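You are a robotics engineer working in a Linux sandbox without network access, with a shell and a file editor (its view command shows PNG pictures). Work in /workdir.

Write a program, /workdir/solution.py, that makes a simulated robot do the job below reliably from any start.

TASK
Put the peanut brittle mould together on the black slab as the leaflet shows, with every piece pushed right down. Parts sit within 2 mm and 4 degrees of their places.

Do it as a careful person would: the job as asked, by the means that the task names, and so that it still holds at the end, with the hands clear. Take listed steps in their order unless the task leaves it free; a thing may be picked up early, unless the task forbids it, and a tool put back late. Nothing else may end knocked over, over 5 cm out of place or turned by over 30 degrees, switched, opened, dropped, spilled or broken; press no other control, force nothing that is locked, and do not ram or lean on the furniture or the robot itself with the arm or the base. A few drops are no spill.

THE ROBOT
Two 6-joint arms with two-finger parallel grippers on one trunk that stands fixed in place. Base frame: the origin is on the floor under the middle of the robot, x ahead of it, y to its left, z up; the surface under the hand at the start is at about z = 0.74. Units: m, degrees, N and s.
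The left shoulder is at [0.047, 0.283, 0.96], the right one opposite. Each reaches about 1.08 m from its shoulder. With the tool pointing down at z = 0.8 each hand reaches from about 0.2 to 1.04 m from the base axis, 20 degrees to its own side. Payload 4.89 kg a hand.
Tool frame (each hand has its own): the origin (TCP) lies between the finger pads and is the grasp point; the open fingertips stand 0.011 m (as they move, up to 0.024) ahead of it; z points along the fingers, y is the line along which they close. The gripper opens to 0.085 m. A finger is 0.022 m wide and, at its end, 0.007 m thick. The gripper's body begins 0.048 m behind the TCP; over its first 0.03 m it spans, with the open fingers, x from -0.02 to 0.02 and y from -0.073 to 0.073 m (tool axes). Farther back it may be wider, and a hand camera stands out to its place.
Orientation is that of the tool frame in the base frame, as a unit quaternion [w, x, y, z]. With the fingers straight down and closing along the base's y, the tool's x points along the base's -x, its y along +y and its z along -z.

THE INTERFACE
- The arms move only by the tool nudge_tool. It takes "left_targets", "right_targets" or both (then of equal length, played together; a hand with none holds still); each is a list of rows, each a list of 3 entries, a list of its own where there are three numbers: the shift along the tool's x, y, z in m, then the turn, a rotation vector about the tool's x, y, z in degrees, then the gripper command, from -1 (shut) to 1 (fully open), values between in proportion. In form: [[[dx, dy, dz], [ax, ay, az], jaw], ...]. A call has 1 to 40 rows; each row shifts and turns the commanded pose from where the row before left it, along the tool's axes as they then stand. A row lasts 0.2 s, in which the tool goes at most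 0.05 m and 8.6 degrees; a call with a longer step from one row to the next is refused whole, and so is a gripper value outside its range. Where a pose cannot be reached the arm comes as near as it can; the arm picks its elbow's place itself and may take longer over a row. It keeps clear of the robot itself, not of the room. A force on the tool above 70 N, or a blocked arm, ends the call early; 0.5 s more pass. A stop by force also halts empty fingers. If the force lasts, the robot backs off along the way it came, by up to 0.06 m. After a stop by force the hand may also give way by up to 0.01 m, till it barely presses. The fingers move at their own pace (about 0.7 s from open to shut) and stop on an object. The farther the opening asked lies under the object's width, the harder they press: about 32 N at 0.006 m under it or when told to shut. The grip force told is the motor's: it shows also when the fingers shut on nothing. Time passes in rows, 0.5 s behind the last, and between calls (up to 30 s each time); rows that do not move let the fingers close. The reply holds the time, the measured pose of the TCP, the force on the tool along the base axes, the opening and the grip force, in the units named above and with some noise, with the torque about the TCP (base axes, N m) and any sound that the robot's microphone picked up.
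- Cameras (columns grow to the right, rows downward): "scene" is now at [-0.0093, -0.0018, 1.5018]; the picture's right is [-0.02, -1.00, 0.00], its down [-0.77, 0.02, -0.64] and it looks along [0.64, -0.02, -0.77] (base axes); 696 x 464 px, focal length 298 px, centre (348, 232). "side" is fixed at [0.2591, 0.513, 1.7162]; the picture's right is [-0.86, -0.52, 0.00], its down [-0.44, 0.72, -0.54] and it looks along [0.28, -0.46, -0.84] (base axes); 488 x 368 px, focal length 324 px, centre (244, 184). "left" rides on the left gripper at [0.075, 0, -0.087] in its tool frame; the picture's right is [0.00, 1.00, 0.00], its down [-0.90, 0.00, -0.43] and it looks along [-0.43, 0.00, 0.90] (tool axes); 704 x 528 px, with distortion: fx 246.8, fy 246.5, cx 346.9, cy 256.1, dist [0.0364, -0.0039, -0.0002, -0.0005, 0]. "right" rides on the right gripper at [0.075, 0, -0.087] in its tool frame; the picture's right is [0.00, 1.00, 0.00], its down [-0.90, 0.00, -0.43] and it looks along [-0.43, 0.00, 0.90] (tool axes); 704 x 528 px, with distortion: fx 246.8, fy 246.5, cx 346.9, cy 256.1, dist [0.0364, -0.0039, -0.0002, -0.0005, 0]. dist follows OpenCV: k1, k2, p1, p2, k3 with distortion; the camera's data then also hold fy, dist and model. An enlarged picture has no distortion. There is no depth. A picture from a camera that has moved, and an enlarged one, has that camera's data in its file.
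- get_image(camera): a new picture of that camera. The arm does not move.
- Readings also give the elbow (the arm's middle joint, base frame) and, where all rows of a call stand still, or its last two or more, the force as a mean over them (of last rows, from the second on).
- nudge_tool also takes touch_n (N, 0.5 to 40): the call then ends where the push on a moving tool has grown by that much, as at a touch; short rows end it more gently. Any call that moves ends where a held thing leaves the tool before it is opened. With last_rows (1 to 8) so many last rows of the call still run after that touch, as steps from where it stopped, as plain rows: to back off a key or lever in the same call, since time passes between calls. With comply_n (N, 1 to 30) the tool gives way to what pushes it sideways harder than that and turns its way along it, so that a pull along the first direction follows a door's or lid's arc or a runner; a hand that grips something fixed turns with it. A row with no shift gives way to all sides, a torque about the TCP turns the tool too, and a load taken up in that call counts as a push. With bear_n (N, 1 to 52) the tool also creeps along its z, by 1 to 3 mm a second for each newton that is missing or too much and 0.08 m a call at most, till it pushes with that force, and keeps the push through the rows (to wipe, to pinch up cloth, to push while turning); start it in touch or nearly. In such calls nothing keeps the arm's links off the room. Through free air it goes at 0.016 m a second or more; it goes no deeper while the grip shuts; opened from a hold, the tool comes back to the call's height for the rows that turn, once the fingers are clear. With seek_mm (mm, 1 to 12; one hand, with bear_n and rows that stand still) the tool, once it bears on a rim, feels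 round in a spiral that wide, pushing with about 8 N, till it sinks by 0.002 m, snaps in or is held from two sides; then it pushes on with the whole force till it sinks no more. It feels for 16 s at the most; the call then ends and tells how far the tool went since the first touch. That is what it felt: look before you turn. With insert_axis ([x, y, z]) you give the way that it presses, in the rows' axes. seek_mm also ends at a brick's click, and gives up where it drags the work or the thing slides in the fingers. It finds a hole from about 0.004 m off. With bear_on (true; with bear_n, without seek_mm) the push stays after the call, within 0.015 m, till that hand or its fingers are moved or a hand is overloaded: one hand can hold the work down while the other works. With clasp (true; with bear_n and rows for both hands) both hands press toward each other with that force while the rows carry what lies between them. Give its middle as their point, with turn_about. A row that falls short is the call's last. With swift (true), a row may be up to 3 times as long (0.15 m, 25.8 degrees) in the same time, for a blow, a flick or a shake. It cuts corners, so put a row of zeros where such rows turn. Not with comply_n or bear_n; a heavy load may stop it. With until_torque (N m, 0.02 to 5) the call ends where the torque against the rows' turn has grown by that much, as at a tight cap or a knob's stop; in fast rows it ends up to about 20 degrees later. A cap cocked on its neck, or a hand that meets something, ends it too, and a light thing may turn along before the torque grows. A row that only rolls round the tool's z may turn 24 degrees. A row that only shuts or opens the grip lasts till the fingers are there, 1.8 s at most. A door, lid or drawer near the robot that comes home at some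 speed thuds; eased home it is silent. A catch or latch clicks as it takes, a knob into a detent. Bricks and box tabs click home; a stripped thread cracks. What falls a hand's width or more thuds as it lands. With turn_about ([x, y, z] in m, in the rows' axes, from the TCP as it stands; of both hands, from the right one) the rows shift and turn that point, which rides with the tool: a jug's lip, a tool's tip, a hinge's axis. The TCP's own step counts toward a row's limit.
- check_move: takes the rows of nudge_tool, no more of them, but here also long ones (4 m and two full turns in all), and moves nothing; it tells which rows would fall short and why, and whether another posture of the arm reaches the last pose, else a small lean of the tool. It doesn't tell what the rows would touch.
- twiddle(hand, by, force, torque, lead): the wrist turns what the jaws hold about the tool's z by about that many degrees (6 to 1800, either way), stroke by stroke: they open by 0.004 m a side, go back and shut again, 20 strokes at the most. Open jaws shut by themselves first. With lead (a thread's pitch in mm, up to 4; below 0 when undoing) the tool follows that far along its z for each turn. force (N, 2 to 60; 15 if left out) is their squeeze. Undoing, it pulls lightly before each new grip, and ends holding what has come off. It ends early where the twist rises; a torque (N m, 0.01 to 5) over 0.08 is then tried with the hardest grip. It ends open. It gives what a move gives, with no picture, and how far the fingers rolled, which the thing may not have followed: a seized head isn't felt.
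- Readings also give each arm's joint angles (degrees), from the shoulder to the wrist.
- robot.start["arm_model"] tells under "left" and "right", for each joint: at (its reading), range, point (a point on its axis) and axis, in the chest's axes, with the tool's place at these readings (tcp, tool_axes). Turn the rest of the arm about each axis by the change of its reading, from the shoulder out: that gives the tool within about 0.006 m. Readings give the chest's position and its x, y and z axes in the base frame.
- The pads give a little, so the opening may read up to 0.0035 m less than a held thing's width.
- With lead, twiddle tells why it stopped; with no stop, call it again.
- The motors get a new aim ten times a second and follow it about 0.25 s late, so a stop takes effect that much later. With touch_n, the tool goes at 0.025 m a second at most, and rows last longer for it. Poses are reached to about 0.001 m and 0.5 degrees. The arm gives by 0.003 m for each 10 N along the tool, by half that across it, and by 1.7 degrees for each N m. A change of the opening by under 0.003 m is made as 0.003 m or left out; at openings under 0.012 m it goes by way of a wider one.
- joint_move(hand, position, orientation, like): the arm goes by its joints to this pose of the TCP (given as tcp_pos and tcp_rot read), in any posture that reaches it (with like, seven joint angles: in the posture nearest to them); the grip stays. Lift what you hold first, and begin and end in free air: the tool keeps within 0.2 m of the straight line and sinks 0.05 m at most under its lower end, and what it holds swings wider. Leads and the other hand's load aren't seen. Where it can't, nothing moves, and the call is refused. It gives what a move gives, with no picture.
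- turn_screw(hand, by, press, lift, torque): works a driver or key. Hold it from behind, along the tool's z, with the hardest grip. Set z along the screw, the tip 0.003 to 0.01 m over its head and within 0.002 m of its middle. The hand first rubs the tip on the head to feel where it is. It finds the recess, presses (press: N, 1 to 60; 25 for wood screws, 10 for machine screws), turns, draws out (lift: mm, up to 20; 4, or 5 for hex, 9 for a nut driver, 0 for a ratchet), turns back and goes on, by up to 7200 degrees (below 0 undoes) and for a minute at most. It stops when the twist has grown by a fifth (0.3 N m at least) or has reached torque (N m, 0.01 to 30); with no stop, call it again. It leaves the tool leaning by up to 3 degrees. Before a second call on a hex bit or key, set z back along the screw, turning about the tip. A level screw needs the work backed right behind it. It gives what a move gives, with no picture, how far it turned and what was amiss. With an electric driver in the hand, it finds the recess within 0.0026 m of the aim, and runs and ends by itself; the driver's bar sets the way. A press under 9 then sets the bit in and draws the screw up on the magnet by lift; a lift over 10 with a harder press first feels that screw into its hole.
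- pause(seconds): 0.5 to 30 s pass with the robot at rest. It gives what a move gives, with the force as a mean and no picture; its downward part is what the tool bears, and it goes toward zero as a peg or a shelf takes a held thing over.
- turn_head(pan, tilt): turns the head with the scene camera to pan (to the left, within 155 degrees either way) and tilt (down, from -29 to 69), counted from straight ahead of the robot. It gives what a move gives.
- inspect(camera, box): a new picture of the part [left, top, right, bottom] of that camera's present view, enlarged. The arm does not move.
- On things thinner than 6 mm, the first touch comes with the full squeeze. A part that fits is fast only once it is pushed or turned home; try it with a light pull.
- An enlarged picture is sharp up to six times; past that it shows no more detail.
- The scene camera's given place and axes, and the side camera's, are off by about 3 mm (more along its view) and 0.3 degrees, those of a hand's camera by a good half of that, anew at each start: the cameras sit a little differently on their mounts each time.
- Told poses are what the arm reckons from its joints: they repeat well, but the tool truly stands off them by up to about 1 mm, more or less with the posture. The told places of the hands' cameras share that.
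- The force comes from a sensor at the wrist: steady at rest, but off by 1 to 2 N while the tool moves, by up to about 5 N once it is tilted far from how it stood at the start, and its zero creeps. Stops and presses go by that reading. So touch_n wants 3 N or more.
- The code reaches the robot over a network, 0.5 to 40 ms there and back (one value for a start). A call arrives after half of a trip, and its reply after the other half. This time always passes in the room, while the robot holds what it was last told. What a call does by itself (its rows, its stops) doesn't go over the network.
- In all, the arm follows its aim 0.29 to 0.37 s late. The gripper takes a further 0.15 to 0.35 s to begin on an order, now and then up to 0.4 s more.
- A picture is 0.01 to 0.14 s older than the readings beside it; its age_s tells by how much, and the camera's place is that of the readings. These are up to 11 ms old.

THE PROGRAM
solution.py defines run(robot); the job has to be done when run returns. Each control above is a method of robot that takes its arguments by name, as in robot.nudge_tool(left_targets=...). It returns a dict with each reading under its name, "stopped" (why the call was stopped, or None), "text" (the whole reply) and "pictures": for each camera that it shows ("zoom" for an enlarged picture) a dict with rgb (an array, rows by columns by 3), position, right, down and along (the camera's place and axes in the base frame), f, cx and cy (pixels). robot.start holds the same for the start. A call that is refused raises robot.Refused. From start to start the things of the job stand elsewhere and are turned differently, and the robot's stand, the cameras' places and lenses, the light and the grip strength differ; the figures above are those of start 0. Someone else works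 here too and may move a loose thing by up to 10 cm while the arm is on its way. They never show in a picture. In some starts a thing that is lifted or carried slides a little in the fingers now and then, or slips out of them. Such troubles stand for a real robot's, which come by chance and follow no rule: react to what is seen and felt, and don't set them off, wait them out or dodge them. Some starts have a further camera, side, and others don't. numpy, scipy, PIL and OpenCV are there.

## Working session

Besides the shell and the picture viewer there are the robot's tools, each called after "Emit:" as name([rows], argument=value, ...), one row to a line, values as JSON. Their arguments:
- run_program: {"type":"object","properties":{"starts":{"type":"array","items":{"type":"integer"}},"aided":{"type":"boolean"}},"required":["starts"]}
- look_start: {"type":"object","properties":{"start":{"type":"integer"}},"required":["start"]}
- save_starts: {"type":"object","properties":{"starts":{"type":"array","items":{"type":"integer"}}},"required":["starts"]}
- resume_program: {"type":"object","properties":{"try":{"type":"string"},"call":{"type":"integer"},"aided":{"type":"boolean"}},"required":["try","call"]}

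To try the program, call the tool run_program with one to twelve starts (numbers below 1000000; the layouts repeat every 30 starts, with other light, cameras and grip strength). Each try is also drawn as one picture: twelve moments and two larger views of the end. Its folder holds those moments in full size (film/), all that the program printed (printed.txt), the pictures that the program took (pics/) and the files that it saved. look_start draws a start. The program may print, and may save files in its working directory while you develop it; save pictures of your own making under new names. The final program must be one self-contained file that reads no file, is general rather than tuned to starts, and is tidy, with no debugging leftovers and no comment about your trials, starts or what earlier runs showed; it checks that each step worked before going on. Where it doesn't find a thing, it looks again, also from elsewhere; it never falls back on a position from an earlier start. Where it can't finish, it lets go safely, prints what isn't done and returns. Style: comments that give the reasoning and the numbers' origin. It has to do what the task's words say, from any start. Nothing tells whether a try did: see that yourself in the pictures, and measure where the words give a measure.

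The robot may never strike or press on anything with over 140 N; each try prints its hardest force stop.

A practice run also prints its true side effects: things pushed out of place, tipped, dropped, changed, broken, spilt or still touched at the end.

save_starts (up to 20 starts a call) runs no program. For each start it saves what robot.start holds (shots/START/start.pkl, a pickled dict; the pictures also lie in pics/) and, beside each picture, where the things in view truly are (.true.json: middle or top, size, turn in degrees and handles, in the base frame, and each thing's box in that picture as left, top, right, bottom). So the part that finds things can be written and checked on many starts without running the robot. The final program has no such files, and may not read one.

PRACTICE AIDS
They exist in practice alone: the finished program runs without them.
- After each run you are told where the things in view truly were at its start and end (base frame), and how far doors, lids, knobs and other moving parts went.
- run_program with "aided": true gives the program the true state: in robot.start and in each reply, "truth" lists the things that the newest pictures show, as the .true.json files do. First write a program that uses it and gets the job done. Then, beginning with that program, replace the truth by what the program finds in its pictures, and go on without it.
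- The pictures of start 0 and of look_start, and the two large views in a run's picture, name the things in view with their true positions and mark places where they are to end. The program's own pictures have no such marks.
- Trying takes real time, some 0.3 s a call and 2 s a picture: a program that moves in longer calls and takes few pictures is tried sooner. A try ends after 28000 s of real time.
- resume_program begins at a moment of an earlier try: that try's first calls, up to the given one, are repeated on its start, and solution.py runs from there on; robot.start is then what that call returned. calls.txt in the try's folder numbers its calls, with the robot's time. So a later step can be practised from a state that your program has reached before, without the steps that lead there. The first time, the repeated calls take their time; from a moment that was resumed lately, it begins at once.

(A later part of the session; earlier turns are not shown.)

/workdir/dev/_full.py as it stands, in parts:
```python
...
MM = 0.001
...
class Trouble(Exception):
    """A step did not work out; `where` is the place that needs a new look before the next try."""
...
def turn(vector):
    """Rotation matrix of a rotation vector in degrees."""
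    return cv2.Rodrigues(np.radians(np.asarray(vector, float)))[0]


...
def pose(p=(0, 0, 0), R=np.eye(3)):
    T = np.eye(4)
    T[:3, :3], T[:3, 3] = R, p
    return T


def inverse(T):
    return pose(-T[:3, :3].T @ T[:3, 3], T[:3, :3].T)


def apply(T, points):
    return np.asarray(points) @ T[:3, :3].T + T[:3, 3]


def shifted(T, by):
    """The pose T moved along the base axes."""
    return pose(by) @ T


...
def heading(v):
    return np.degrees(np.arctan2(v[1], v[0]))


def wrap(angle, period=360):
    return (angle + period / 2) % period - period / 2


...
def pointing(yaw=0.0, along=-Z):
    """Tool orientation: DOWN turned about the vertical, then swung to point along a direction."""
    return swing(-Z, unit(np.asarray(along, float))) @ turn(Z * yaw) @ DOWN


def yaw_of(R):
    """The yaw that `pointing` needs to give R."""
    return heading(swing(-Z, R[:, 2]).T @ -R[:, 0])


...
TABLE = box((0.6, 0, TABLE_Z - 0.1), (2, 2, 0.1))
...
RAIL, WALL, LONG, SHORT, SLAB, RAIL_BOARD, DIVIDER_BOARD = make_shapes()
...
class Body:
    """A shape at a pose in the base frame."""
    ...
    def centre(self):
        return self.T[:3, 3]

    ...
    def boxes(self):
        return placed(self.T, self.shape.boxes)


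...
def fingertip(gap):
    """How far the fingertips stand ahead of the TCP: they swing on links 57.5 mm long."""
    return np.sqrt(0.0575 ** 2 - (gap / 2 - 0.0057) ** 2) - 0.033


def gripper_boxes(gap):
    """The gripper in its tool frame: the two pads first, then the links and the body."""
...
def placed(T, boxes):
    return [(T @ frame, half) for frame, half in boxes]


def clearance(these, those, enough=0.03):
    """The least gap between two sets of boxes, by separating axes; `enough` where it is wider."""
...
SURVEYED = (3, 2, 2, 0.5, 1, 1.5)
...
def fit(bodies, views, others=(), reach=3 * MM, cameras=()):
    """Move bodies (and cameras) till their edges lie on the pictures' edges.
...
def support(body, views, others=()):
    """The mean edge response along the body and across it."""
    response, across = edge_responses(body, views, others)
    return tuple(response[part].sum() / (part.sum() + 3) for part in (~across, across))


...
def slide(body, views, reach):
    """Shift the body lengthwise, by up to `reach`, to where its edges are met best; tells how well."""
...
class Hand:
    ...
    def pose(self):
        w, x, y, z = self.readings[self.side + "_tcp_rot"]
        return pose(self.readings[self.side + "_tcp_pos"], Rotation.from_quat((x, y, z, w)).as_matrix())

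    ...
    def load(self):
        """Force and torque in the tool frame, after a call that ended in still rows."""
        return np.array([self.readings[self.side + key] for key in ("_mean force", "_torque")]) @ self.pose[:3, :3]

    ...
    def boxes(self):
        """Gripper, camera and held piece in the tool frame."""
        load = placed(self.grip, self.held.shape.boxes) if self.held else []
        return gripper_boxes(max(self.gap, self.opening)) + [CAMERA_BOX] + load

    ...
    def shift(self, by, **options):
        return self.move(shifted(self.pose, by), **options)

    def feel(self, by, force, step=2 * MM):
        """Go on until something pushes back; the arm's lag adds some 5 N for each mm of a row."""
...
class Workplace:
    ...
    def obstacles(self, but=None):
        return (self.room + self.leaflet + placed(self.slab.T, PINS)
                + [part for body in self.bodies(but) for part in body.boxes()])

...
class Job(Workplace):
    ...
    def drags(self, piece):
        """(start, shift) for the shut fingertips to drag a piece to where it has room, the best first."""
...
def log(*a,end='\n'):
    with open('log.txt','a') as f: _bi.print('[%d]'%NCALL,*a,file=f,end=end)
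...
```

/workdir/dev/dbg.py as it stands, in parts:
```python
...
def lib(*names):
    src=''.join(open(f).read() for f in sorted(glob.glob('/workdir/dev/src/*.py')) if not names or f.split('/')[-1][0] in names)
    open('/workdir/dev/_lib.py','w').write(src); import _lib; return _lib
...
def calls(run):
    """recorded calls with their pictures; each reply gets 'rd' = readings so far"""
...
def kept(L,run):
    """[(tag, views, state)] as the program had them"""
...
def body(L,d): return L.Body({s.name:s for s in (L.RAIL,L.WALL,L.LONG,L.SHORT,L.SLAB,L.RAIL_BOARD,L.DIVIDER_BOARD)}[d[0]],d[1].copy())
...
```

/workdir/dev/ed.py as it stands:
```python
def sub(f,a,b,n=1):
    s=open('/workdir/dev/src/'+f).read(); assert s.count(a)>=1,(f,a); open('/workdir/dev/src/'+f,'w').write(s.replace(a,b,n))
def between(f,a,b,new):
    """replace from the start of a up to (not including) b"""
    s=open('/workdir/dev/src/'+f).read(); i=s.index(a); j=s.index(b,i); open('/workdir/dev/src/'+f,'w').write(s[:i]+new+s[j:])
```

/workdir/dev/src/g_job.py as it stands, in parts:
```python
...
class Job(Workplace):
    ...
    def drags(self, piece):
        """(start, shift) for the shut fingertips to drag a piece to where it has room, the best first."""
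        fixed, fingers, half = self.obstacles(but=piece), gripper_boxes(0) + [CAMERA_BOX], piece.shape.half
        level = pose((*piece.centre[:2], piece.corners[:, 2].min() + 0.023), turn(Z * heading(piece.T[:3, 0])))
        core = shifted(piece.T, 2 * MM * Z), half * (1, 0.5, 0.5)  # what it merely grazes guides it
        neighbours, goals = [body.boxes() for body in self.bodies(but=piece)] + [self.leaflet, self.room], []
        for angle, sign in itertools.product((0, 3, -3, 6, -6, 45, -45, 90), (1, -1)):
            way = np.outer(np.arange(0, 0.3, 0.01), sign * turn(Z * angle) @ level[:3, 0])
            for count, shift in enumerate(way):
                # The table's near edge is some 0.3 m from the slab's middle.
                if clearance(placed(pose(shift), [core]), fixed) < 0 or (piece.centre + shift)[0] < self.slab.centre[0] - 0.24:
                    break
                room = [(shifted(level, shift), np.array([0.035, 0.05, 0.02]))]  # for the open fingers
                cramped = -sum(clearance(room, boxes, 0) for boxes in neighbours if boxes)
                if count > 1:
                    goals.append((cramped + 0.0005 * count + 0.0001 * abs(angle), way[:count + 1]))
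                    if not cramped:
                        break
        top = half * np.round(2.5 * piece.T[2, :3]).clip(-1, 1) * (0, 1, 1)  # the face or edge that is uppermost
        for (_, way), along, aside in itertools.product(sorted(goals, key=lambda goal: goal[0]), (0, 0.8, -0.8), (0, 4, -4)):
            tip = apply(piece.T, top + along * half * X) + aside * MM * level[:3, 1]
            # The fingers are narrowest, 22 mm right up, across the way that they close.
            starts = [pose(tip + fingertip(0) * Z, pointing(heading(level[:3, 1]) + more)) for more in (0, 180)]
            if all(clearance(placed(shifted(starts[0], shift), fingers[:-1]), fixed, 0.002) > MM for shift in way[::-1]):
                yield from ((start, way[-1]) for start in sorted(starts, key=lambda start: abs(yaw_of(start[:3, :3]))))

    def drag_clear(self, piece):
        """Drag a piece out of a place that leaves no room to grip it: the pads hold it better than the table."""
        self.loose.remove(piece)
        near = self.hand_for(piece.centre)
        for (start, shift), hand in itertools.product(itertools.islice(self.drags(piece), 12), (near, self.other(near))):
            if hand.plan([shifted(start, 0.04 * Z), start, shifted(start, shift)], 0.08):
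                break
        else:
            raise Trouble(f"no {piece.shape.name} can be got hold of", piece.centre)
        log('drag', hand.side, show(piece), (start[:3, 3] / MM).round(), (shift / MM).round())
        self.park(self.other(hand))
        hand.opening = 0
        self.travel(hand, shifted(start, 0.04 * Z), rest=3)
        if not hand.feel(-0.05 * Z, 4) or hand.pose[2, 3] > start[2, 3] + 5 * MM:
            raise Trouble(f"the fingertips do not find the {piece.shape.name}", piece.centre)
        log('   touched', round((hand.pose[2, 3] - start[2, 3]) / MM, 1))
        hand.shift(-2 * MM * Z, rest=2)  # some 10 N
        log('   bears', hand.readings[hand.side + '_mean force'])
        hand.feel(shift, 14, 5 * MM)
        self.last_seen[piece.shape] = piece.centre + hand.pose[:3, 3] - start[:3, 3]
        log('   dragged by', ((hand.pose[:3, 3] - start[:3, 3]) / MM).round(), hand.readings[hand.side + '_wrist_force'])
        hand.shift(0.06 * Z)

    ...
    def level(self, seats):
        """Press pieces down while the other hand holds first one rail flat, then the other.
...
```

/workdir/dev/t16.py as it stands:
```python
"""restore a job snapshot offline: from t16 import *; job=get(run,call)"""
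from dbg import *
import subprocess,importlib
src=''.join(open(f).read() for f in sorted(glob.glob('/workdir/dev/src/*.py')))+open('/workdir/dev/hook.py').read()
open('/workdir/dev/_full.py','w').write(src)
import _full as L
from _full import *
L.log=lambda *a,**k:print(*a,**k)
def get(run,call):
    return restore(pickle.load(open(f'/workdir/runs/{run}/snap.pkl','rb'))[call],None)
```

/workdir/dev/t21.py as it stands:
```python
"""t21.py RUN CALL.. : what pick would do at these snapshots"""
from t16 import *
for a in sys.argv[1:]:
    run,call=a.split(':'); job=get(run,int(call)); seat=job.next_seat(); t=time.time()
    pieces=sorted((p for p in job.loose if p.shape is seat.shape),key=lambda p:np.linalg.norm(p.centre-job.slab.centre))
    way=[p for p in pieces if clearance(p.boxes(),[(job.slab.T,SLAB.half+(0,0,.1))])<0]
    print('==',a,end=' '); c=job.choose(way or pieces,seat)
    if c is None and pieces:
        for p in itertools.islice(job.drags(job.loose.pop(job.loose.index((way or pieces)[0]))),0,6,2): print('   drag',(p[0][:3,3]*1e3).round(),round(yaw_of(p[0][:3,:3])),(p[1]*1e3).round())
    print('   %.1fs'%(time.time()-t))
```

```bash
cd /workdir; for s in 30 31 33 34 36 40 42 44; do echo "== $s"; grep -E "RESULT|TROUBLE|drag|bears|touched -?[0-9]|choose|real" runs/054_start$s/log.txt | cut -c1-150 | sed 's/  */ /g'; done
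```

```text
== 30
[23] choose right short divider [ 665.4 -177.8 764.3] yaw -8.20 pitch 0.58 roll 0.87 cost 2.7 hold [ 0. 0. 19.] [ 0. 0. -1.] 0.019 False
[43] choose nothing ['short divider [ 603.1 -133.7 748.3] yaw -176.69 pitch -0.02 roll -64.89']
[43] drag right short divider [ 603.1 -133.7 748.3] yaw -176.69 pitch -0.02 roll -64.89 [ 604. -146. 780.] [-130. -8. 0.]
[45] touched -6.0
[46] bears [-0.65, -0.32, 5.03]
[48] dragged by [-128. -9. -11.] [0.6, 0.5, -0.1]
[55] choose nothing ['short divider [ 602.9 -131. 742.2] yaw 0.58 pitch -0.24 roll 90.09']
[55] drag right short divider [ 602.9 -131. 742.2] yaw 0.58 pitch -0.24 roll 90.09 [ 603. -131. 768.] [-130. -1. 0.]
[57] touched -1.1
[58] bears [-0.51, 0.11, 4.62]
[59] dragged by [-129. -1. -1.] [2.6, 0.2, 5.3]
[66] choose right short divider [ 473.2 -132.1 741.9] yaw 0.58 pitch 0.12 roll 90.34 cost 10.3 hold [-48. 28. -0.] [ 0.34 -0.94 0.01] 0.038 T
[75] TROUBLE a short divider slipped out of the fingers
[84] choose right short divider [ 469.3 -133.2 742.9] yaw -179.71 pitch -0.09 roll -89.92 cost 10.3 hold [ 48. -28. 0.] [-0.34 0.94 -0. ] 0.038 T
[93] RESULT 0 short divider ok 140
[104] choose nothing ['short divider [553.5 218.4 741.1] yaw 179.09 pitch -0.02 roll -90.20']
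[104] drag left short divider [553.5 218.4 741.1] yaw 179.09 pitch -0.02 roll -90.20 [554. 218. 767.] [-100. 2. 0.]
[106] touched -0.2
[107] bears [-1.86, 0.01, 6.08]
[108] dragged by [-101. 1. 0.] [1.6, -0.1, 6.3]
[115] choose left short divider [456.3 220.8 741.1] yaw 178.81 pitch -0.08 roll -90.31 cost 11.3 hold [ 48. -28. -0.] [-0.34 0.94 0.01] 0.038 True
[124] RESULT 1 short divider ok 70
[135] choose nothing ['short divider [ 594.3 -124.1 742.8] yaw -177.82 pitch 0.11 roll -90.25']
[135] drag right short divider [ 594.3 -124.1 742.8] yaw -177.82 pitch 0.11 roll -90.25 [ 594. -124. 769.] [-120. -5. 0.]
[137] touched -1.5
[138] bears [-0.47, -0.16, 4.24]
[139] dragged by [-118. -4. -2.] [2.6, 0.4, 2.7]
[146] choose right short divider [ 475.1 -129. 742.3] yaw 2.06 pitch -0.31 roll 90.36 cost 10.3 hold [-48. 28. -0.] [ 0.34 -0.94 0.01] 0.038 
[155] RESULT 2 short divider ok 71
[162] real 456 cpu 49 sim 384.0
== 31
[23] choose right short divider [ 598.1 -108.8 762.6] yaw -5.07 pitch 0.42 roll 0.73 cost 2.4 hold [ 0. 0. 19.] [ 0. 0. -1.] 0.019 False
[43] choose nothing ['short divider [554.3 -63.5 751.7] yaw 176.23 pitch 0.07 roll 41.41']
[43] drag right short divider [554.3 -63.5 751.7] yaw 176.23 pitch 0.07 roll 41.41 [555. -55. 787.] [-140. 9. 0.]
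[45] touched -5.5
[46] bears [-4.18, -1.06, 5.6]
[48] dragged by [-137. 10. -10.] [-0.6, -0.4, 0.9]
[55] choose nothing ['short divider [553.4 -69.6 742.9] yaw 176.44 pitch -0.08 roll 89.86']
[55] drag right short divider [553.4 -69.6 742.9] yaw 176.44 pitch -0.08 roll 89.86 [553. -70. 769.] [-140. 9. 0.]
[57] touched -1.6
[58] bears [-0.78, -0.78, 5.82]
[59] dragged by [-138. 8. -2.] [2.3, -0.5, 5.4]
[66] choose right short divider [422.8 -61.6 742.6] yaw 176.25 pitch 0.51 roll 90.07 cost 11.1 hold [48. 28. -0.] [-0.34 -0.94 0. ] 0.038 True
[75] RESULT 0 short divider ok 102
[86] choose nothing ['short divider [585.4 252.3 749.4] yaw -3.96 pitch 0.22 roll 42.27']
[86] drag left short divider [585.4 252.3 749.4] yaw -3.96 pitch 0.22 roll 42.27 [585. 244. 785.] [-180. 12. 0.]
[88] touched -1.8
[89] bears [0.32, 0.52, -0.03]
[90] dragged by [-179. 10. -3.] [-0.3, 0.1, 0.2]
[103] choose nothing []
[103] TROUBLE no short divider can be got hold of
[116] choose nothing ['short divider [661.3 58.6 753.7] yaw 86.26 pitch -0.55 roll 0.46']
[116] drag right short divider [661.3 58.6 753.7] yaw 86.26 pitch -0.55 roll 0.46 [661. 59. 792.] [ 46. -53. 0.]
[118] TROUBLE the fingertips do not find the short divider
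[127] choose nothing ['short divider [587.5 259.2 741.7] yaw -3.29 pitch 0.21 roll 89.96']
[127] drag left short divider [587.5 259.2 741.7] yaw -3.29 pitch 0.21 roll 89.96 [642. 256. 768.] [-150. 9. 0.]
[130] touched -0.9
[131] bears [-0.75, 0.25, 5.01]
[133] dragged by [-146. 8. -1.] [-1.7, -2.3, 6.5]
[140] choose left short divider [470. 265.1 740.5] yaw -0.99 pitch 0.34 roll 89.99 cost 11.0 hold [-48. 28. 0.] [ 0.34 -0.94 -0. ] 0.038 True
[149] RESULT 1 short divider ok 167
[160] choose nothing ['short divider [568. -70.6 742.6] yaw 176.11 pitch -0.34 roll -89.84']
[160] drag right short divider [568. -70.6 742.6] yaw 176.11 pitch -0.34 roll -89.84 [568. -71. 768.] [-160. 11. 0.]
[162] touched -1.4
[163] bears [-1.18, -1.08, 4.66]
[165] dragged by [-156. 9. -2.] [-1.5, 0.4, 6.1]
[172] choose right short divider [415.5 -61.9 741.7] yaw 176.18 pitch 0.14 roll -90.29 cost 10.3 hold [ 48. -28. -0.] [-0.34 0.94 0. ] 0.038 Tru
[181] RESULT 2 short divider ok 70
[188] real 522 cpu 53 sim 442.9
== 33
[23] choose left short divider [726.8 -75.7 763.8] yaw -0.02 pitch 0.34 roll 0.77 cost 4.4 hold [ 0. 0. 19.] [ 0. 0. -1.] 0.019 False
[42] choose nothing ['short divider [763.9 -39.2 743.2] yaw -179.31 pitch -0.16 roll -89.82']
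[42] drag right short divider [763.9 -39.2 743.2] yaw -179.31 pitch -0.16 roll -89.82 [764. -35. 769.] [-150. -10. 0.]
[44] touched -1.5
[45] bears [-0.85, -0.72, 4.02]
[47] dragged by [-147. -11. -2.] [-2.8, 1.0, 7.9]
[54] choose right short divider [650.4 -44.6 742.9] yaw -178.15 pitch -0.51 roll -90.06 cost 10.1 hold [ 48. -28. -0.] [-0.34 0.94 0. ] 0.038 True
[63] RESULT 0 short divider ok 72
[63] real 223 cpu 34 sim 150.6
== 34
[23] choose right short divider [ 575.5 -225.1 762.6] yaw 0.36 pitch 0.14 roll 0.94 cost 2.3 hold [ 0. 0. 19.] [ 0. 0. -1.] 0.019 False
[43] choose nothing ['short divider [ 575. -198.2 747.8] yaw -179.60 pitch 0.32 roll -54.14']
[43] drag right short divider [ 575. -198.2 747.8] yaw -179.60 pitch 0.32 roll -54.14 [ 575. -205. 781.] [-130. -1. 0.]
[45] touched -2.3
[46] bears [-0.71, -0.15, 5.06]
[47] dragged by [-130. -1. -4.] [0.4, 0.0, 0.2]
[54] choose nothing ['short divider [ 550.3 -196.7 749.1] yaw 179.20 pitch 0.24 roll -74.51']
[54] drag right short divider [ 550.3 -196.7 749.1] yaw 179.20 pitch 0.24 roll -74.51 [ 550. -206. 778.] [-100. 1. 0.]
[56] touched -0.1
[57] bears [-0.99, -0.56, 4.83]
[59] dragged by [-101. 2. -3.] [1.3, -0.9, 3.5]
[66] choose right short divider [ 486.9 -196.2 748.1] yaw 174.28 pitch -1.87 roll -73.29 cost 16.2 hold [ 48. -23. 7.] [-0.34 0.9 -0.27] 0.038 T
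[75] RESULT 0 short divider ok 103
[86] choose nothing ['short divider [545.8 142.5 741.2] yaw -1.64 pitch 0.07 roll -90.18']
[86] drag left short divider [545.8 142.5 741.2] yaw -1.64 pitch 0.07 roll -90.18 [546. 142. 767.] [-100. -8. 0.]
[88] touched 0.1
[89] bears [-1.71, -0.25, 4.12]
[90] dragged by [-98. -9. -0.] [0.6, 0.0, 4.5]
[97] choose left short divider [447.5 134.1 740.6] yaw -1.68 pitch 0.12 roll -90.10 cost 10.4 hold [-48. -28. -0.] [0.34 0.94 0. ] 0.038 True
[106] RESULT 1 short divider ok 72
[117] choose nothing ['short divider [ 553.4 -198.6 748.1] yaw 0.66 pitch 0.43 roll -121.52']
[117] drag right short divider [ 553.4 -198.6 748.1] yaw 0.66 pitch 0.43 roll -121.52 [ 553. -206. 781.] [-100. -1. 0.]
[119] touched -2.5
[120] bears [-0.05, 2.17, 4.43]
[121] dragged by [-101. -1. -4.] [0.4, -0.2, -0.2]
[128] choose right short divider [ 509.2 -196.3 747.4] yaw -0.81 pitch 1.14 roll -110.89 cost 17.0 hold [-48. -21. -8.] [0.34 0.88 0.34] 0.038 Tr
[137] RESULT 2 short divider ok 70
[144] real 457 cpu 58 sim 357.1
== 36
[23] choose right short divider [ 573.2 -126. 763.4] yaw 0.15 pitch -0.24 roll 0.79 cost 2.4 hold [ 0. 0. 19.] [ 0. 0. -1.] 0.019 False
[43] choose nothing ['short divider [665.9 -90.8 742.8] yaw -2.71 pitch -0.45 roll 89.91']
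[43] drag right short divider [665.9 -90.8 742.8] yaw -2.71 pitch -0.45 roll 89.91 [666. -91. 769.] [20. -1. 0.]
[45] touched -2.1
[46] bears [-1.35, -0.16, 4.62]
[47] dragged by [20. -1. -2.] [-2.9, -0.3, 5.5]
[54] choose nothing ['short divider [684.1 -91.6 742.7] yaw -2.41 pitch -0.26 roll 90.12']
[54] drag right short divider [684.1 -91.6 742.7] yaw -2.41 pitch -0.26 roll 90.12 [684. -92. 768.] [-240. -2. 0.]
[56] touched -2.2
[57] bears [-1.09, -0.38, 3.95]
[60] dragged by [-241. -5. -5.] [-0.2, 2.0, 2.6]
[67] choose nothing ['short divider [581.1 -94.4 742.8] yaw -179.78 pitch 0.46 roll -89.85']
[67] drag right short divider [581.1 -94.4 742.8] yaw -179.78 pitch 0.46 roll -89.85 [581. -94. 769.] [-130. -0. 0.]
[69] touched 5.0
[70] bears [-1.31, 0.03, 4.8]
[72] dragged by [-129. -0. -1.] [-0.5, -0.1, 0.3]
[79] choose nothing ['short divider [581.7 -94.4 742.3] yaw -179.71 pitch 0.15 roll -89.90']
[79] drag right short divider [581.7 -94.4 742.3] yaw -179.71 pitch 0.15 roll -89.90 [582. -94. 768.] [-130. -1. 0.]
[81] touched -1.7
[82] bears [-0.98, -0.15, 4.58]
[83] dragged by [-130. -1. -2.] [1.8, -0.4, 2.8]
[90] choose right short divider [460.8 -95.1 743. ] yaw 179.96 pitch 0.21 roll -90.15 cost 10.3 hold [ 48. -28. -0.] [-0.34 0.94 0. ] 0.038 True
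[99] RESULT 0 short divider ok 178
[110] choose nothing ['short divider [604.7 251.4 741.1] yaw 0.97 pitch 0.22 roll 90.08']
[110] drag left short divider [604.7 251.4 741.1] yaw 0.97 pitch 0.22 roll 90.08 [605. 251. 767.] [-200. -3. 0.]
[112] touched 0.3
[113] bears [-1.36, -0.35, 4.18]
[115] dragged by [-200. -3. -0.] [2.1, 0.6, 4.3]
[122] choose right short divider [404.8 248. 740.9] yaw -178.95 pitch -0.06 roll -90.34 cost 12.7 hold [ 48. -28. -0.] [-0.34 0.94 0.01] 0.038 Tru
[132] RESULT 1 short divider ok 82
[143] choose nothing ['short divider [587.4 -92.9 742.1] yaw -179.56 pitch 0.08 roll -90.02']
[143] drag right short divider [587.4 -92.9 742.1] yaw -179.56 pitch 0.08 roll -90.02 [587. -93. 768.] [-140. -1. 0.]
[145] touched -1.6
[146] bears [-1.46, -0.56, 4.04]
[147] dragged by [-139. -3. -1.] [1.3, -0.7, 5.4]
[154] choose right short divider [457.6 -95.3 743.2] yaw -179.18 pitch 0.32 roll -89.78 cost 10.4 hold [ 48. -28. 0.] [-0.34 0.94 -0. ] 0.038 Tru
[163] RESULT 2 short divider ok 72
[170] real 531 cpu 64 sim 439.7
== 40
[30] choose right short divider [ 572.9 -106.5 763.7] yaw -0.25 pitch 0.64 roll 1.13 cost 2.4 hold [ 0. 0. 19.] [ 0. 0. -1.] 0.019 False
[49] choose right short divider [607.9 -74.6 754.6] yaw -177.61 pitch -0.27 roll 0.09 cost 2.5 hold [ 0. 0. 23.] [ 0. 0. -1.] 0.013 False
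[57] RESULT 0 short divider ok 33
[68] choose nothing ['short divider [581.6 258.6 741.2] yaw -178.25 pitch -0.37 roll -89.78']
[68] drag left short divider [581.6 258.6 741.2] yaw -178.25 pitch -0.37 roll -89.78 [582. 259. 767.] [-160. -5. 0.]
[70] touched 0.4
[71] bears [-1.4, 0.14, 4.85]
[73] dragged by [-156. -6. 0.] [-0.3, 0.3, 1.4]
[80] choose left short divider [426.4 252.8 741.1] yaw -178.17 pitch -0.20 roll -89.99 cost 11.3 hold [ 48. -28. 0.] [-0.34 0.94 -0. ] 0.038 True
[89] RESULT 1 short divider ok 71
[100] choose nothing ['short divider [557.2 -72.8 746.1] yaw 1.93 pitch 0.03 roll 72.02']
[100] drag right short divider [557.2 -72.8 746.1] yaw 1.93 pitch 0.03 roll 72.02 [558. -86. 776.] [-110. -4. 0.]
[102] touched -0.1
[103] bears [-0.4, -1.19, 4.1]
[104] dragged by [-111. -3. -2.] [0.9, -0.4, -0.5]
[111] choose nothing ['short divider [553.3 -74.5 746. ] yaw 179.94 pitch 0.11 roll -75.93']
[111] TROUBLE no short divider can be got hold of
[118] choose nothing ['short divider [553.4 -75.1 743. ] yaw -179.73 pitch 0.29 roll -89.73']
[118] drag right short divider [553.4 -75.1 743. ] yaw -179.73 pitch 0.29 roll -89.73 [553. -75. 769.] [-110. -1. 0.]
[120] touched -2.3
[121] bears [-0.46, -1.45, 4.58]
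[122] dragged by [-111. -2. -2.] [2.9, 0.1, 4.8]
[129] choose right short divider [471.3 -75.4 741.8] yaw 0.24 pitch -0.06 roll 90.03 cost 10.2 hold [-48. 28. -0.] [ 0.34 -0.94 0. ] 0.038 Tru
[138] RESULT 2 short divider ok 112
[145] real 411 cpu 51 sim 331.7
== 42
[23] choose left long divider [642.9 346.3 764.2] yaw -4.84 pitch -0.00 roll -0.45 cost 2.5 hold [-27. 0. 19.] [ 0. 0. -1.] 0.019 False
[42] choose left long divider [648.3 295.9 753.7] yaw 5.11 pitch -0.33 roll -0.30 cost 12.2 hold [90. 0. 23.] [ 0. 0. -1.] 0.019 False
[50] RESULT 0 long divider ok 33
[61] choose nothing ['long divider [689.8 -29.9 741.6] yaw -175.30 pitch 0.21 roll 89.48']
[61] drag right long divider [689.8 -29.9 741.6] yaw -175.30 pitch 0.21 roll 89.48 [690. -30. 767.] [-189. -16. 0.]
[63] touched -0.6
[64] bears [-0.78, -0.14, 4.4]
[65] dragged by [-190. -16. -1.] [2.3, 0.3, 6.5]
[72] choose right long divider [533.3 -42. 741.8] yaw -175.36 pitch 0.37 roll 89.57 cost 11.2 hold [22. 28. 0.] [-0.34 -0.94 -0.01] 0.038 True
[81] RESULT 1 long divider ok 72
[92] choose nothing ['long divider [603.8 297.2 745.8] yaw -177.36 pitch -0.14 roll 69.34']
[92] drag left long divider [603.8 297.2 745.8] yaw -177.36 pitch -0.14 roll 69.34 [603. 310. 776.] [-150. -7. 0.]
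[94] touched 0.6
[95] bears [-0.9, 0.19, 5.25]
[96] dragged by [-149. -6. -1.] [0.3, -0.1, 0.2]
[103] choose nothing ['long divider [602.7 297. 746.4] yaw 2.68 pitch 1.92 roll -89.00']
[103] drag left long divider [602.7 297. 746.4] yaw 2.68 pitch 1.92 roll -89.00 [603. 297. 772.] [-150. -7. 0.]
[105] touched 2.2
[106] bears [-0.82, -0.16, 4.82]
[108] dragged by [-148. -6. -2.] [0.2, 0.1, 0.0]
[115] choose nothing ['long divider [601.2 297.2 746.1] yaw 2.85 pitch 2.13 roll -89.59']
[115] drag left long divider [601.2 297.2 746.1] yaw 2.85 pitch 2.13 roll -89.59 [601. 297. 772.] [-150. -7. 0.]
[117] touched 0.5
[118] bears [-0.77, 0.29, 5.56]
[120] dragged by [-147. -8. -4.] [0.2, 0.2, 0.8]
[127] choose left long divider [585.8 296.6 742.4] yaw 2.27 pitch 0.28 roll -90.14 cost 14.4 hold [-92. -28. -0.] [0.34 0.94 0. ] 0.038 True
[136] RESULT 2 long divider ok 140
[143] real 455 cpu 58 sim 346.8
== 44
[23] choose right short divider [ 674.6 -124.2 764.5] yaw 0.13 pitch -0.11 roll 0.85 cost 2.5 hold [ 0. 0. 19.] [ 0. 0. -1.] 0.019 False
[43] choose nothing ['short divider [583.8 -63.6 752.8] yaw 171.87 pitch 0.98 roll 36.76']
[43] TROUBLE no short divider can be got hold of
[50] choose right short divider [581.3 -59.4 774.8] yaw 172.05 pitch -0.16 roll -3.39 cost 2.0 hold [ 0. 0. 19.] [ 0. 0. -1.] 0.019 False
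[57] TROUBLE the fingers did not get the short divider
[66] choose nothing ['short divider [583.9 -63.6 752.3] yaw 171.89 pitch 0.20 roll 36.05']
[66] TROUBLE no short divider can be got hold of
[79] choose nothing ['short divider [583.8 -63.7 752.9] yaw 171.91 pitch 0.15 roll 36.86']
[79] TROUBLE no short divider can be got hold of
[86] choose nothing ['short divider [583.8 -63.7 753.9] yaw -8.24 pitch -1.13 roll -36.57']
[86] TROUBLE no short divider can be got hold of
[93] choose nothing ['short divider [584.1 -63.7 752.6] yaw -8.18 pitch -0.19 roll -36.94']
[93] TROUBLE no short divider can be got hold of
[106] choose nothing ['short divider [583.8 -64.9 752.3] yaw 171.83 pitch 0.07 roll 28.18']
[106] drag right short divider [583.8 -64.9 752.3] yaw 171.83 pitch 0.07 roll 28.18 [585. -60. 790.] [-99. 14. 0.]
[108] touched -6.1
[109] bears [0.15, -0.68, 1.12]
[110] dragged by [-99. 14. -8.] [0.8, -0.1, 0.2]
[117] choose nothing ['short divider [581.7 -76.1 742.1] yaw 172.02 pitch 0.20 roll 89.83']
[117] drag right short divider [581.7 -76.1 742.1] yaw 172.02 pitch 0.20 roll 89.83 [582. -76. 768.] [-99. 14. 0.]
[119] touched -1.5
[120] bears [-0.88, -1.16, 6.14]
[121] dragged by [-99. 13. -2.] [1.6, -0.3, 3.3]
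[122] RESULT 0 short divider FAILED 189
[122] real 333 cpu 64 sim 273.4
```

```bash
cd /workdir/dev; cat > t30.py <<'E'
from t16 import *
for run,call,c,yaw,roll in (('054_start44',43,(583.8,-63.6,752.8),171.87,36.76),('054_start40',111,(553.3,-74.5,746),179.94,-75.93),('054_start36',43,(665.9,-90.8,742.8),-2.71,89.9)):
    job=get(run,call); p=Body(SHORT,pose(np.array(c)*MM,turn(Z*yaw)@turn(X*roll)))
    core=shifted(p.T,2*MM*Z),p.shape.half*(1,.5,.5)
    print(run,'core',round(clearance([core],job.obstacles())/MM,1),'piece',[round(clearance(p.boxes(),b.boxes())/MM,1) for b in (job.slab,*job.boards.values())])
    t=time.time()
    for d in itertools.islice(job.drags(p),0,6,2): print('   drag',(d[0][:3,3]*1e3).round(),round(yaw_of(d[0][:3,:3])),(d[1]*1e3).round())
    print(round(time.time()-t,1))
E
python3 t30.py
```

```text
054_start44 core -0.1 piece [np.float64(-2.1), np.float64(21.0), 30.0]
0.0
054_start40 core 5.6 piece [np.float64(-0.1), np.float64(-0.9), 30.0]
1.0
054_start36 core 4.0 piece [np.float64(-1.0), np.float64(3.4), 30.0]
   drag [666. -91. 769.] 87 [20. -1.  0.]
   drag [666. -87. 769.] 87 [20. -1.  0.]
   drag [666. -95. 769.] 87 [20. -1.  0.]
0.2
```

```bash
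cd /workdir/dev; python3 - <<'E'
from ed import *
sub('g_job.py','''                if clearance(placed(pose(shift), [core]), fixed) < 0 or (piece.centre + shift)[0] < self.slab.centre[0] - 0.24:''',
'''                if clearance(placed(pose(shift), [core]), fixed) < -2 * MM or (piece.centre + shift - self.slab.centre)[0] < -0.24:''')
sub('g_job.py','''        top = half * np.round(2.5 * piece.T[2, :3]).clip(-1, 1) * (0, 1, 1)  # the face or edge that is uppermost
        for (_, way), along, aside in itertools.product(sorted(goals, key=lambda goal: goal[0]), (0, 0.8, -0.8), (0, 4, -4)):
            tip = apply(piece.T, top + along * half * X) + aside * MM * level[:3, 1]
            # The fingers are narrowest, 22 mm right up, across the way that they close.
            starts = [pose(tip + fingertip(0) * Z, pointing(heading(level[:3, 1]) + more)) for more in (0, 180)]
''','''        height = np.abs(piece.T[2, 1:3]) @ half[1:] + fingertip(0)
        for (_, way), along, aside in itertools.product(sorted(goals, key=lambda goal: goal[0]), (0, 0.8, -0.8), (0, 3, -3, 7, -7)):
            place = apply(piece.T, along * half * X) + aside * MM * level[:3, 1] + height * Z
            # The fingers flare the way that they close; across that they are 22 mm wide right up.
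            starts = [pose(place, pointing(heading(level[:3, 1]) + more)) for more in (0, 180)]
''')
sub('g_job.py','''        if not hand.feel(-0.05 * Z, 4) or hand.pose[2, 3] > start[2, 3] + 5 * MM:
            raise Trouble(f"the fingertips do not find the {piece.shape.name}", piece.centre)
        log('   touched', round((hand.pose[2, 3] - start[2, 3]) / MM, 1))
        hand.shift(-2 * MM * Z, rest=2)  # some 10 N
''','''        landed = hand.feel(-0.055 * Z, 4)
        log('   touched', round((hand.pose[2, 3] - start[2, 3]) / MM, 1))
        light = [TABLE] + [part for board in self.boards.values() for part in board.boxes()]
        if not landed or hand.pose[2, 3] > start[2, 3] + 3.5 * MM or clearance(placed(hand.pose, gripper_boxes(0)[:2]), light) < MM:
            raise Trouble(f"the fingertips are not on the {piece.shape.name}", piece.centre)  # a board would come along
        hand.shift(-3 * MM * Z, rest=2)  # some 8 N
''')
E
python3 t30.py; python3 t21.py 053_start42:80 043_start36:764 043_start44:912; grep -n -B3 -A25 "TROUBLE" ../runs/053_start38/log.txt | cut -c1-170 | sed 's/  */ /g' | sed -n 1,10p
```

```text
054_start44 core -0.1 piece [np.float64(-2.1), np.float64(21.0), 30.0]
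   drag [584. -64. 789.] 82 [-99.  14.   0.]
   drag [583. -67. 789.] 82 [-99.  14.   0.]
   drag [584. -61. 789.] 82 [-99.  14.   0.]
0.1
054_start40 core 5.6 piece [np.float64(-0.1), np.float64(-0.9), 30.0]
   drag [553. -74. 775.] 90 [-110.    0.    0.]
   drag [499. -74. 775.] 90 [-110.    0.    0.]
   drag [608. -75. 775.] 90 [-110.    0.    0.]
0.1
054_start36 core 4.0 piece [np.float64(-1.0), np.float64(3.4), 30.0]
   drag [666. -94. 769.] 87 [-220.   -1.    0.]
   drag [666. -94. 769.] 87 [-210.   -1.    0.]
   drag [666. -94. 769.] 87 [-200.   -1.    0.]
0.2
== 053_start42:80 choose nothing ['rail          [679.3 408.9 763.1] yaw  175.67 pitch -0.15 roll -179.85']
   drag [679. 409. 801.] 86 [-33.  38.   0.]
   drag [679. 406. 801.] 86 [-33.  38.   0.]
   drag [680. 412. 801.] 86 [-33.  38.   0.]
   2.6s
== 043_start36:764 choose nothing ['short divider [575.5 -97.9 746.6] yaw   -0.04 pitch  0.08 roll -119.31']
   drag [576. -98. 779.] 90 [-130.    0.    0.]
   drag [576. -95. 779.] 90 [-130.    0.    0.]
   drag [ 576. -101.  779.] 90 [-130.    0.    0.]
   0.8s
== 043_start44:912 choose nothing ['short divider [669.5 -85.2 750.3] yaw   -5.56 pitch  0.40 roll -50.45']
   drag [670. -85. 785.] 84 [130.  -6.   0.]
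   drag [670. -82. 785.] 84 [130.  -6.   0.]
   drag [669. -88. 785.] 84 [130.  -6.   0.]
   1.0s
37-[57] weight [0.4 0.2 1.1]
38-[57] DROP at row 4 of 16
39-[59] FELL
40:[59] TROUBLE dropped on purpose
41-[68] found rail [681.9 412.4 762.6] yaw -8.29 pitch -0.04 roll 0.65 10.6
42-[68] choose left rail [681.9 412.4 762.6] yaw -8.29 pitch -0.04 roll 0.65 cost 3.7 hold [ 0. 0. 19.] [ 0. 0. -1.] 0.036 False
43-[70] measure [70] rail [682. 412.8 763.4] yaw -8.37 pitch -0.13 roll 0.48 moved [0. 0.4 0.9] [0.68 0.56 0.95]
44-[72] measure [72] rail [682.2 413. 763.4] yaw -8.34 pitch -0.05 roll 0.43 moved [ 0.1 0.2 -0.1] [0.69 0.52 0.95]
45-[75] shut 0.0201 [-0.0003 -0. 0.018 ]
46-[76] weight [-0.1 0. 1.4]
```

```bash
cd /workdir; grep -E "measure" runs/053_start38/log.txt | cut -c1-170 | sed 's/  */ /g' | tail -22; grep -n "TROUBLE" runs/053_start38/log.txt | cut -c1-120
```

```text
[579] measure [579] short divider [ 652.8 -269.1 764.6] yaw 0.05 pitch 0.22 roll 1.93 moved [-0.1 2.3 0.4] [0.79 0.37 0.86]
[581] measure [581] short divider [ 652.7 -269.2 764.6] yaw 0.12 pitch 0.22 roll 1.79 moved [-0. -0.1 0.1] [0.75 0.45 0.89]
[640] measure [640] short divider [604.3 20.4 796.6] yaw 178.95 pitch -21.43 roll 0.14 moved [-0. 0.5 -0.9] [0.79 0.56 0.95]
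[642] measure [642] short divider [604.5 20.4 796.7] yaw 179.02 pitch -21.47 roll 0.51 moved [-0.3 -0. 0.1] [0.81 0.86 0.94]
[657] measure [657] short divider [603.6 18.5 797.7] yaw -1.58 pitch 20.66 roll 0.72 moved [ 0.5 -1.4 0.7] [0.86 0.52 0.95]
[659] measure [659] short divider [604.2 18.4 797.8] yaw -1.53 pitch 20.72 roll 0.46 moved [ 0.7 -0.1 -0.1] [0.84 0.59 0.95]
[674] measure [674] short divider [604.3 19. 797. ] yaw 177.66 pitch -21.45 roll -0.36 moved [-1.1 -0.2 0.2] [0.84 0.62 0.95]
[676] measure [676] short divider [604.1 19.1 796.9] yaw 177.53 pitch -21.45 roll -0.19 moved [ 0.2 -0.1 0.1] [0.75 0.62 0.94]
[691] measure [691] short divider [604. 19.3 796.7] yaw -2.81 pitch 20.72 roll 0.23 moved [ 0.5 0.3 -0.4] [0.79 0.39 0.95]
[693] measure [693] short divider [604. 19.1 796.7] yaw -2.87 pitch 20.71 roll 0.07 moved [ 0. -0.1 0.1] [0.75 0.67 0.95]
[708] measure [708] short divider [603.9 19. 797. ] yaw 176.62 pitch -20.51 roll -0.51 moved [-0.8 -0.1 0.1] [0.78 0.24 0.95]
[710] measure [710] short divider [604.1 18.8 797.1] yaw 176.65 pitch -20.51 roll -0.37 moved [-0.2 0.2 0.1] [0.83 0.78 0.94]
[725] measure [725] short divider [603.5 17.6 797.6] yaw 176.78 pitch -20.49 roll -0.18 moved [-0.4 1.4 0.5] [0.88 0.63 0.95]
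[727] measure [727] short divider [604.1 17.5 797.8] yaw 176.90 pitch -20.52 roll -0.01 moved [-0.7 0. 0. ] [0.84 0.64 0.95]
[748] measure [748] short divider [604. 18.3 796.9] yaw 176.26 pitch -20.64 roll 0.04 moved [-0.6 -0.1 0.4] [0.83 0.52 0.95]
[750] measure [750] short divider [603.8 18.3 796.8] yaw 176.13 pitch -20.64 roll 0.16 moved [0.2 0. 0.1] [0.72 0.61 0.94]
[765] measure [765] short divider [604.3 18.8 797.3] yaw 176.03 pitch -20.17 roll -0.38 moved [-0.8 -0.4 -0. ] [0.82 0.31 0.95]
[767] measure [767] short divider [604.2 18.4 797.3] yaw 176.00 pitch -20.16 roll -0.26 moved [0. 0.3 0.1] [0.71 0.72 0.95]
[782] measure [782] short divider [604.4 18.4 796.4] yaw 176.24 pitch -20.89 roll 0.42 moved [-1.7 -0.2 0.6] [0.84 0.43 0.95]
[784] measure [784] short divider [604.7 18.6 796.6] yaw 176.16 pitch -20.87 roll 0.59 moved [-0.3 -0.2 0.1] [0.82 0.78 0.94]
[799] measure [799] short divider [604. 16.8 798. ] yaw -4.08 pitch 20.49 roll 0.08 moved [-2.5 -1.4 1.3] [0.84 0.43 0.95]
[801] measure [801] short divider [604.2 17.1 797.9] yaw -4.09 pitch 20.58 roll 0.32 moved [ 0.1 0.3 -0.1] [0.84 0.57 0.95]
40:[59] TROUBLE dropped on purpose
62:[105] TROUBLE dropped on purpose
83:[222] TROUBLE no end wall can be seen
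159:[435] TROUBLE dropped on purpose
243:[627] TROUBLE the short divider is not right down
252:[645] TROUBLE no way for the left arm to [0.58 0.09 0.82]
258:[662] TROUBLE no way for the left arm to [0.58 0.09 0.82]
264:[679] TROUBLE no way for the left arm to [0.58 0.09 0.82]
270:[696] TROUBLE no way for the left arm to [0.58 0.09 0.82]
276:[713] TROUBLE no way for the left arm to [0.58 0.09 0.82]
282:[730] TROUBLE no way for the left arm to [0.58 0.09 0.82]
288:[753] TROUBLE no way for the left arm to [0.58 0.09 0.82]
294:[770] TROUBLE no way for the left arm to [0.58 0.09 0.82]
300:[787] TROUBLE no way for the left arm to [0.58 0.09 0.82]
306:[804] TROUBLE no way for the left arm to [0.58 0.09 0.82]
309:[813] TROUBLE no short divider can be got hold of
```

```bash
cd /workdir; sed -n 222,256p runs/053_start38/log.txt | cut -c1-190 | sed 's/  */ /g'; cat > dev/t31.py <<'E'
"""t31.py RUNS: lengthwise slide on the first 'measure' view of each take, against the truth"""
import os; os.environ['OMP_NUM_THREADS']=os.environ['OPENBLAS_NUM_THREADS']='1'
from dbg import *; L=lib(); from _lib import *
import multiprocessing as mp
cv2.setNumThreads(1); L.log=lambda *a,**k:None
def work(run):
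    c=pickle.load(open(run+'/calls.pkl','rb')); out=[]; K=[k for k in kept(L,run) if k[0]=='measure']; rng=np.random.default_rng(1)
    for (tag,make,st,n),nxt in zip(K,K[1:]):
        if nxt[3]-n>3 or any(h['held'] for h in st['hands'].values()): continue
        hp=min((h['pose'] for h in st['hands'].values()),key=lambda T:T[2,3]); bodies=[body(L,d) for d in [st['slab'],*st['boards'],*st['seated'].values()]]; loose=[body(L,d) for d in st['loose']]
        p=min(loose,key=lambda b:np.linalg.norm(np.cross(apply(inverse(b.T),apply(hp,.12*Z)),X))+.1*np.linalg.norm(b.centre-apply(hp,.12*Z))); bodies+=loose
        T=[t for t in c[n][2].get('truth',[]) if t['name'].endswith(p.shape.name)]
        if not T: continue
        t=np.array(min(T,key=lambda t:np.linalg.norm(t['centre']-p.centre))['centre']); v=make(); err=lambda:round(apply(inverse(p.T),t)[0]/MM,1)
        e0=err(); first=p.T; res=[]
        for by in (0,rng.choice([-1,1])*rng.uniform(6,20)):
            p.T=first@pose(by*MM*X); fit([(p,SURVEYED)],v,bodies,5*MM); e1=err(); a=support(p,v,bodies)[1]
            slide(p,v,.025); fit([(p,SURVEYED)],v,bodies,2*MM); res+=[e1,round(a,2),err(),round(support(p,v,bodies)[1],2)]
        out.append((run[-11:],n,p.shape.name[0],round(abs(wrap(heading(p.T[2,2:0:-1]),180))),e0,*res))
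    return out
R=sum(mp.Pool(2).map(work,[r for a in sys.argv[1:] for r in sorted(glob.glob('/workdir/runs/'+a+'*'))],1),[]); pickle.dump(R,open('/tmp/t31.pkl','wb'))
print(len(R))
for r in R:
    if abs(r[5])>2.5 or abs(r[7])>2.5 or abs(r[11])>2.5: print(*r)
A=np.array([r[5:] for r in R]); ok=np.abs(A[:,0])<2.5; bad=np.abs(A[:,4])>4
print('across when right',np.percentile(A[ok,1],[0,2,5,10,50]).round(2),'when off',np.percentile(A[bad,5],[50,90,95,100]).round(2))
E
cd dev; time python3 t31.py 053
```

```text
[577] mould [0.86 0.88] r(1.0 0.0|0.70) r(0.7 0.0|0.59) e(0.5 0.0|0.66) e(1.4 0.0|0.56) l(1.0 0.0|0.66) l(1.1 0.0|0.69) s(0.8 0.0|0.70) s(0.7 0.0|0.74) s(0.5 0.0|0.71) s(0.8 0.0|0.75)
[577] TRUE [0.598, 0.091] r0(0 -0 0 t0) r1(-0 -0 1 t4) e2(1 0 0 t1) e3(-0 1 0 t2) l4(0 1 0 t0) l5(-0 1 0 t1) s6(0 1 0 t0) s7(-1 1 0 t0) s8(-1 1 0 t0) s9(-1 1 0 t1)
[577] choose right short divider [ 652.8 -271.4 764.1] yaw 0.26 pitch 0.18 roll 1.71 cost 4.1 hold [ 0. 0. 19.] [ 0. 0. -1.] 0.019 False
[579] measure [579] short divider [ 652.8 -269.1 764.6] yaw 0.05 pitch 0.22 roll 1.93 moved [-0.1 2.3 0.4] [0.79 0.37 0.86]
[581] measure [581] short divider [ 652.7 -269.2 764.6] yaw 0.12 pitch 0.22 roll 1.79 moved [-0. -0.1 0.1] [0.75 0.45 0.89]
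[584] shut 0.0026 [-0.0003 -0.001 0.0192]
[585] weight [ 0.1 -0.3 0.9]
[587] line up: arm [-0.06 -0.69 -1.01] [-0.14 0.01 -0. ] met 0.59
[587] in hand [ 3. -0.15 0.08] [-0. 0.01 -0.08] [0.55 0.37]
[590] landed [ -0.3 5.9 -30. ] [ 0.32 0.36 -0.11] true [28, 56] g4:29 
[594] enter [ 0.8 -0.2 1.8] [-0.1 -0.3 -1.8] -0.8 true [25, 56] g4:29 
[595] pushed to 1.8 [-0.8, -3.3, 13.9] true [8, 57] g4:29 
[600] pressed 10 17.1 16.9
[603] pressed 10 16.9 16.6
[606] pressed 10 17.1 16.7
[610] pressed 10 22.8 22.7
[613] pressed 10 22.8 22.4
[616] pressed 10 22.9 22.4
[620] pressed 10 11.3 11.3
[623] pressed 10 11.4 9.9
[626] pressed 10 10.5 9.3
[627] TROUBLE the short divider is not right down
[632] slab slab [598.6 91. 749. ] yaw -90.02 pitch 0.00 roll -0.00 [0.8 0.6]
[638] found short divider [604. 20.9 797.4] yaw 179.09 pitch -21.68 roll 0.20 4.8
[638] mould [0.84 0.81] r(0.7 0.0|0.64) r(0.3 0.0|0.62) e(0.7 0.0|0.71) e(1.0 -0.0|0.53) l(1.1 0.0|0.55) l(1.0 0.0|0.57) s(0.5 0.0|0.66) s(0.8 0.0|0.68) s(1.1 0.0|0.57) s(0.9 0.0|0.57)
[638] TRUE [0.598, 0.092] r0(0 1 0 t0) r1(1 -0 0 t2) e2(2 1 0 t1) e3(-0 1 0 t2) l4(1 1 0 t0) l5(1 1 0 t2) s6(0 1 0 t0) s7(0 1 0 t0) s8(0 1 3 t2) s9(-0 -0 3 t2) s10(1 6 25 t22)
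[638] choose right short divider [604. 20.9 797.4] yaw 179.09 pitch -21.68 roll 0.20 cost 1.4 hold [ 0. 0. 19.] [ 0. 0. -1.] 0.019 False
[640] measure [640] short divider [604.3 20.4 796.6] yaw 178.95 pitch -21.43 roll 0.14 moved [-0. 0.5 -0.9] [0.79 0.56 0.95]
[642] measure [642] short divider [604.5 20.4 796.7] yaw 179.02 pitch -21.47 roll 0.51 moved [-0.3 -0. 0.1] [0.81 0.86 0.94]
[645] shut 0.0026 [0.0001 0.0003 0.018 ]
[645] TROUBLE no way for the left arm to [0.58 0.09 0.82]
[654] found short divider [603.4 19.9 796.9] yaw -1.66 pitch 21.51 roll 0.73 4.2
[654] choose right short divider [603.4 19.9 796.9] yaw -1.66 pitch 21.51 roll 0.73 cost 7.4 hold [ 0. 0. 19.] [ 0. 0. -1.] 0.019 False
[657] measure [657] short divider [603.6 18.5 797.7] yaw -1.58 pitch 20.66 roll 0.72 moved [ 0.5 -1.4 0.7] [0.86 0.52 0.95]
[659] measure [659] short divider [604.2 18.4 797.8] yaw -1.53 pitch 20.72 roll 0.46 moved [ 0.7 -0.1 -0.1] [0.84 0.59 0.95]
156
053_start30 316 l 0 0.1 0.1 0.57 4.2 0.58 3.0 0.56 6.0 0.57
053_start30 345 l 3 0.3 1.2 0.5 6.1 0.56 3.0 0.51 5.1 0.55
053_start31 51 r 0 1.1 0.9 0.43 0.9 0.43 -3.4 0.23 -4.3 0.24
053_start31 218 l 1 1.2 0.9 0.46 -17.2 0.61 4.1 0.39 20.1 0.58
053_start31 240 l 79 -0.9 -0.3 0.48 -0.3 0.48 -4.1 0.35 -4.2 0.35
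053_start31 290 l 0 1.1 2.3 0.39 5.8 0.39 6.9 0.4 10.8 0.45
053_start32 269 l 4 0.9 0.2 0.54 -14.9 0.52 -1.0 0.54 -15.7 0.52
053_start32 298 l 2 0.1 -0.6 0.47 -17.3 0.58 -0.5 0.46 -17.2 0.58
053_start33 243 l 1 -0.2 0.2 0.58 5.0 0.61 3.4 0.55 5.5 0.57
053_start33 262 l 0 1.0 1.1 0.54 5.7 0.55 2.5 0.5 6.8 0.59
053_start34 263 l 0 -0.5 0.1 0.58 -0.0 0.59 -4.9 0.5 5.0 0.62
053_start34 299 l 1 0.7 0.9 0.52 5.7 0.58 20.2 0.54 6.2 0.55
053_start35 270 l 0 0.6 -1.0 0.51 -5.2 0.49 -1.8 0.49 -5.9 0.49
053_start35 302 l 2 -0.5 0.4 0.63 3.9 0.61 2.6 0.59 5.8 0.61
053_start36 280 l 0 -1.3 0.3 0.55 4.5 0.55 0.9 0.54 4.9 0.55
053_start36 312 l 0 -0.6 -0.6 0.57 -0.6 0.55 1.0 0.58 5.6 0.62
053_start36 506 s 5 0.3 0.5 0.41 0.1 0.45 13.0 0.57 3.1 0.43
053_start37 265 l 1 -1.0 -0.7 0.57 4.5 0.66 -5.4 0.43 12.3 0.63
053_start37 297 l 0 -1.4 -0.4 0.55 4.5 0.57 19.3 0.48 4.8 0.58
053_start37 506 s 65 0.9 2.2 0.63 2.6 0.64 3.5 0.61 3.1 0.64
053_start38 51 r 0 -0.4 -0.4 0.54 -0.4 0.53 -3.6 0.26 -3.3 0.25
053_start38 359 l 0 0.4 1.0 0.45 6.1 0.56 18.4 0.63 5.3 0.56
053_start38 391 l 0 -0.1 0.1 0.47 3.5 0.6 2.5 0.43 16.8 0.67
053_start38 579 s 2 12.2 12.2 0.37 -0.1 0.58 28.5 0.47 2.3 0.38
053_start38 725 s 0 -0.5 -0.1 0.63 4.0 0.63 19.0 0.57 -0.1 0.63
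053_start40 264 l 0 -0.9 1.0 0.55 5.9 0.56 -4.1 0.47 -18.3 0.62
053_start40 293 l 0 -0.7 0.9 0.47 5.3 0.49 3.0 0.44 5.1 0.49
053_start44 247 l 0 -1.4 -0.6 0.53 14.6 0.52 -0.7 0.53 14.5 0.52
053_start44 279 l 2 -1.0 1.1 0.43 5.8 0.51 2.2 0.44 7.2 0.5
across when right [0.16 0.22 0.25 0.27 0.52] when off [0.2  0.54 0.55 0.63]
real	0m8.910s
user	0m15.686s
sys	0m0.292s
```

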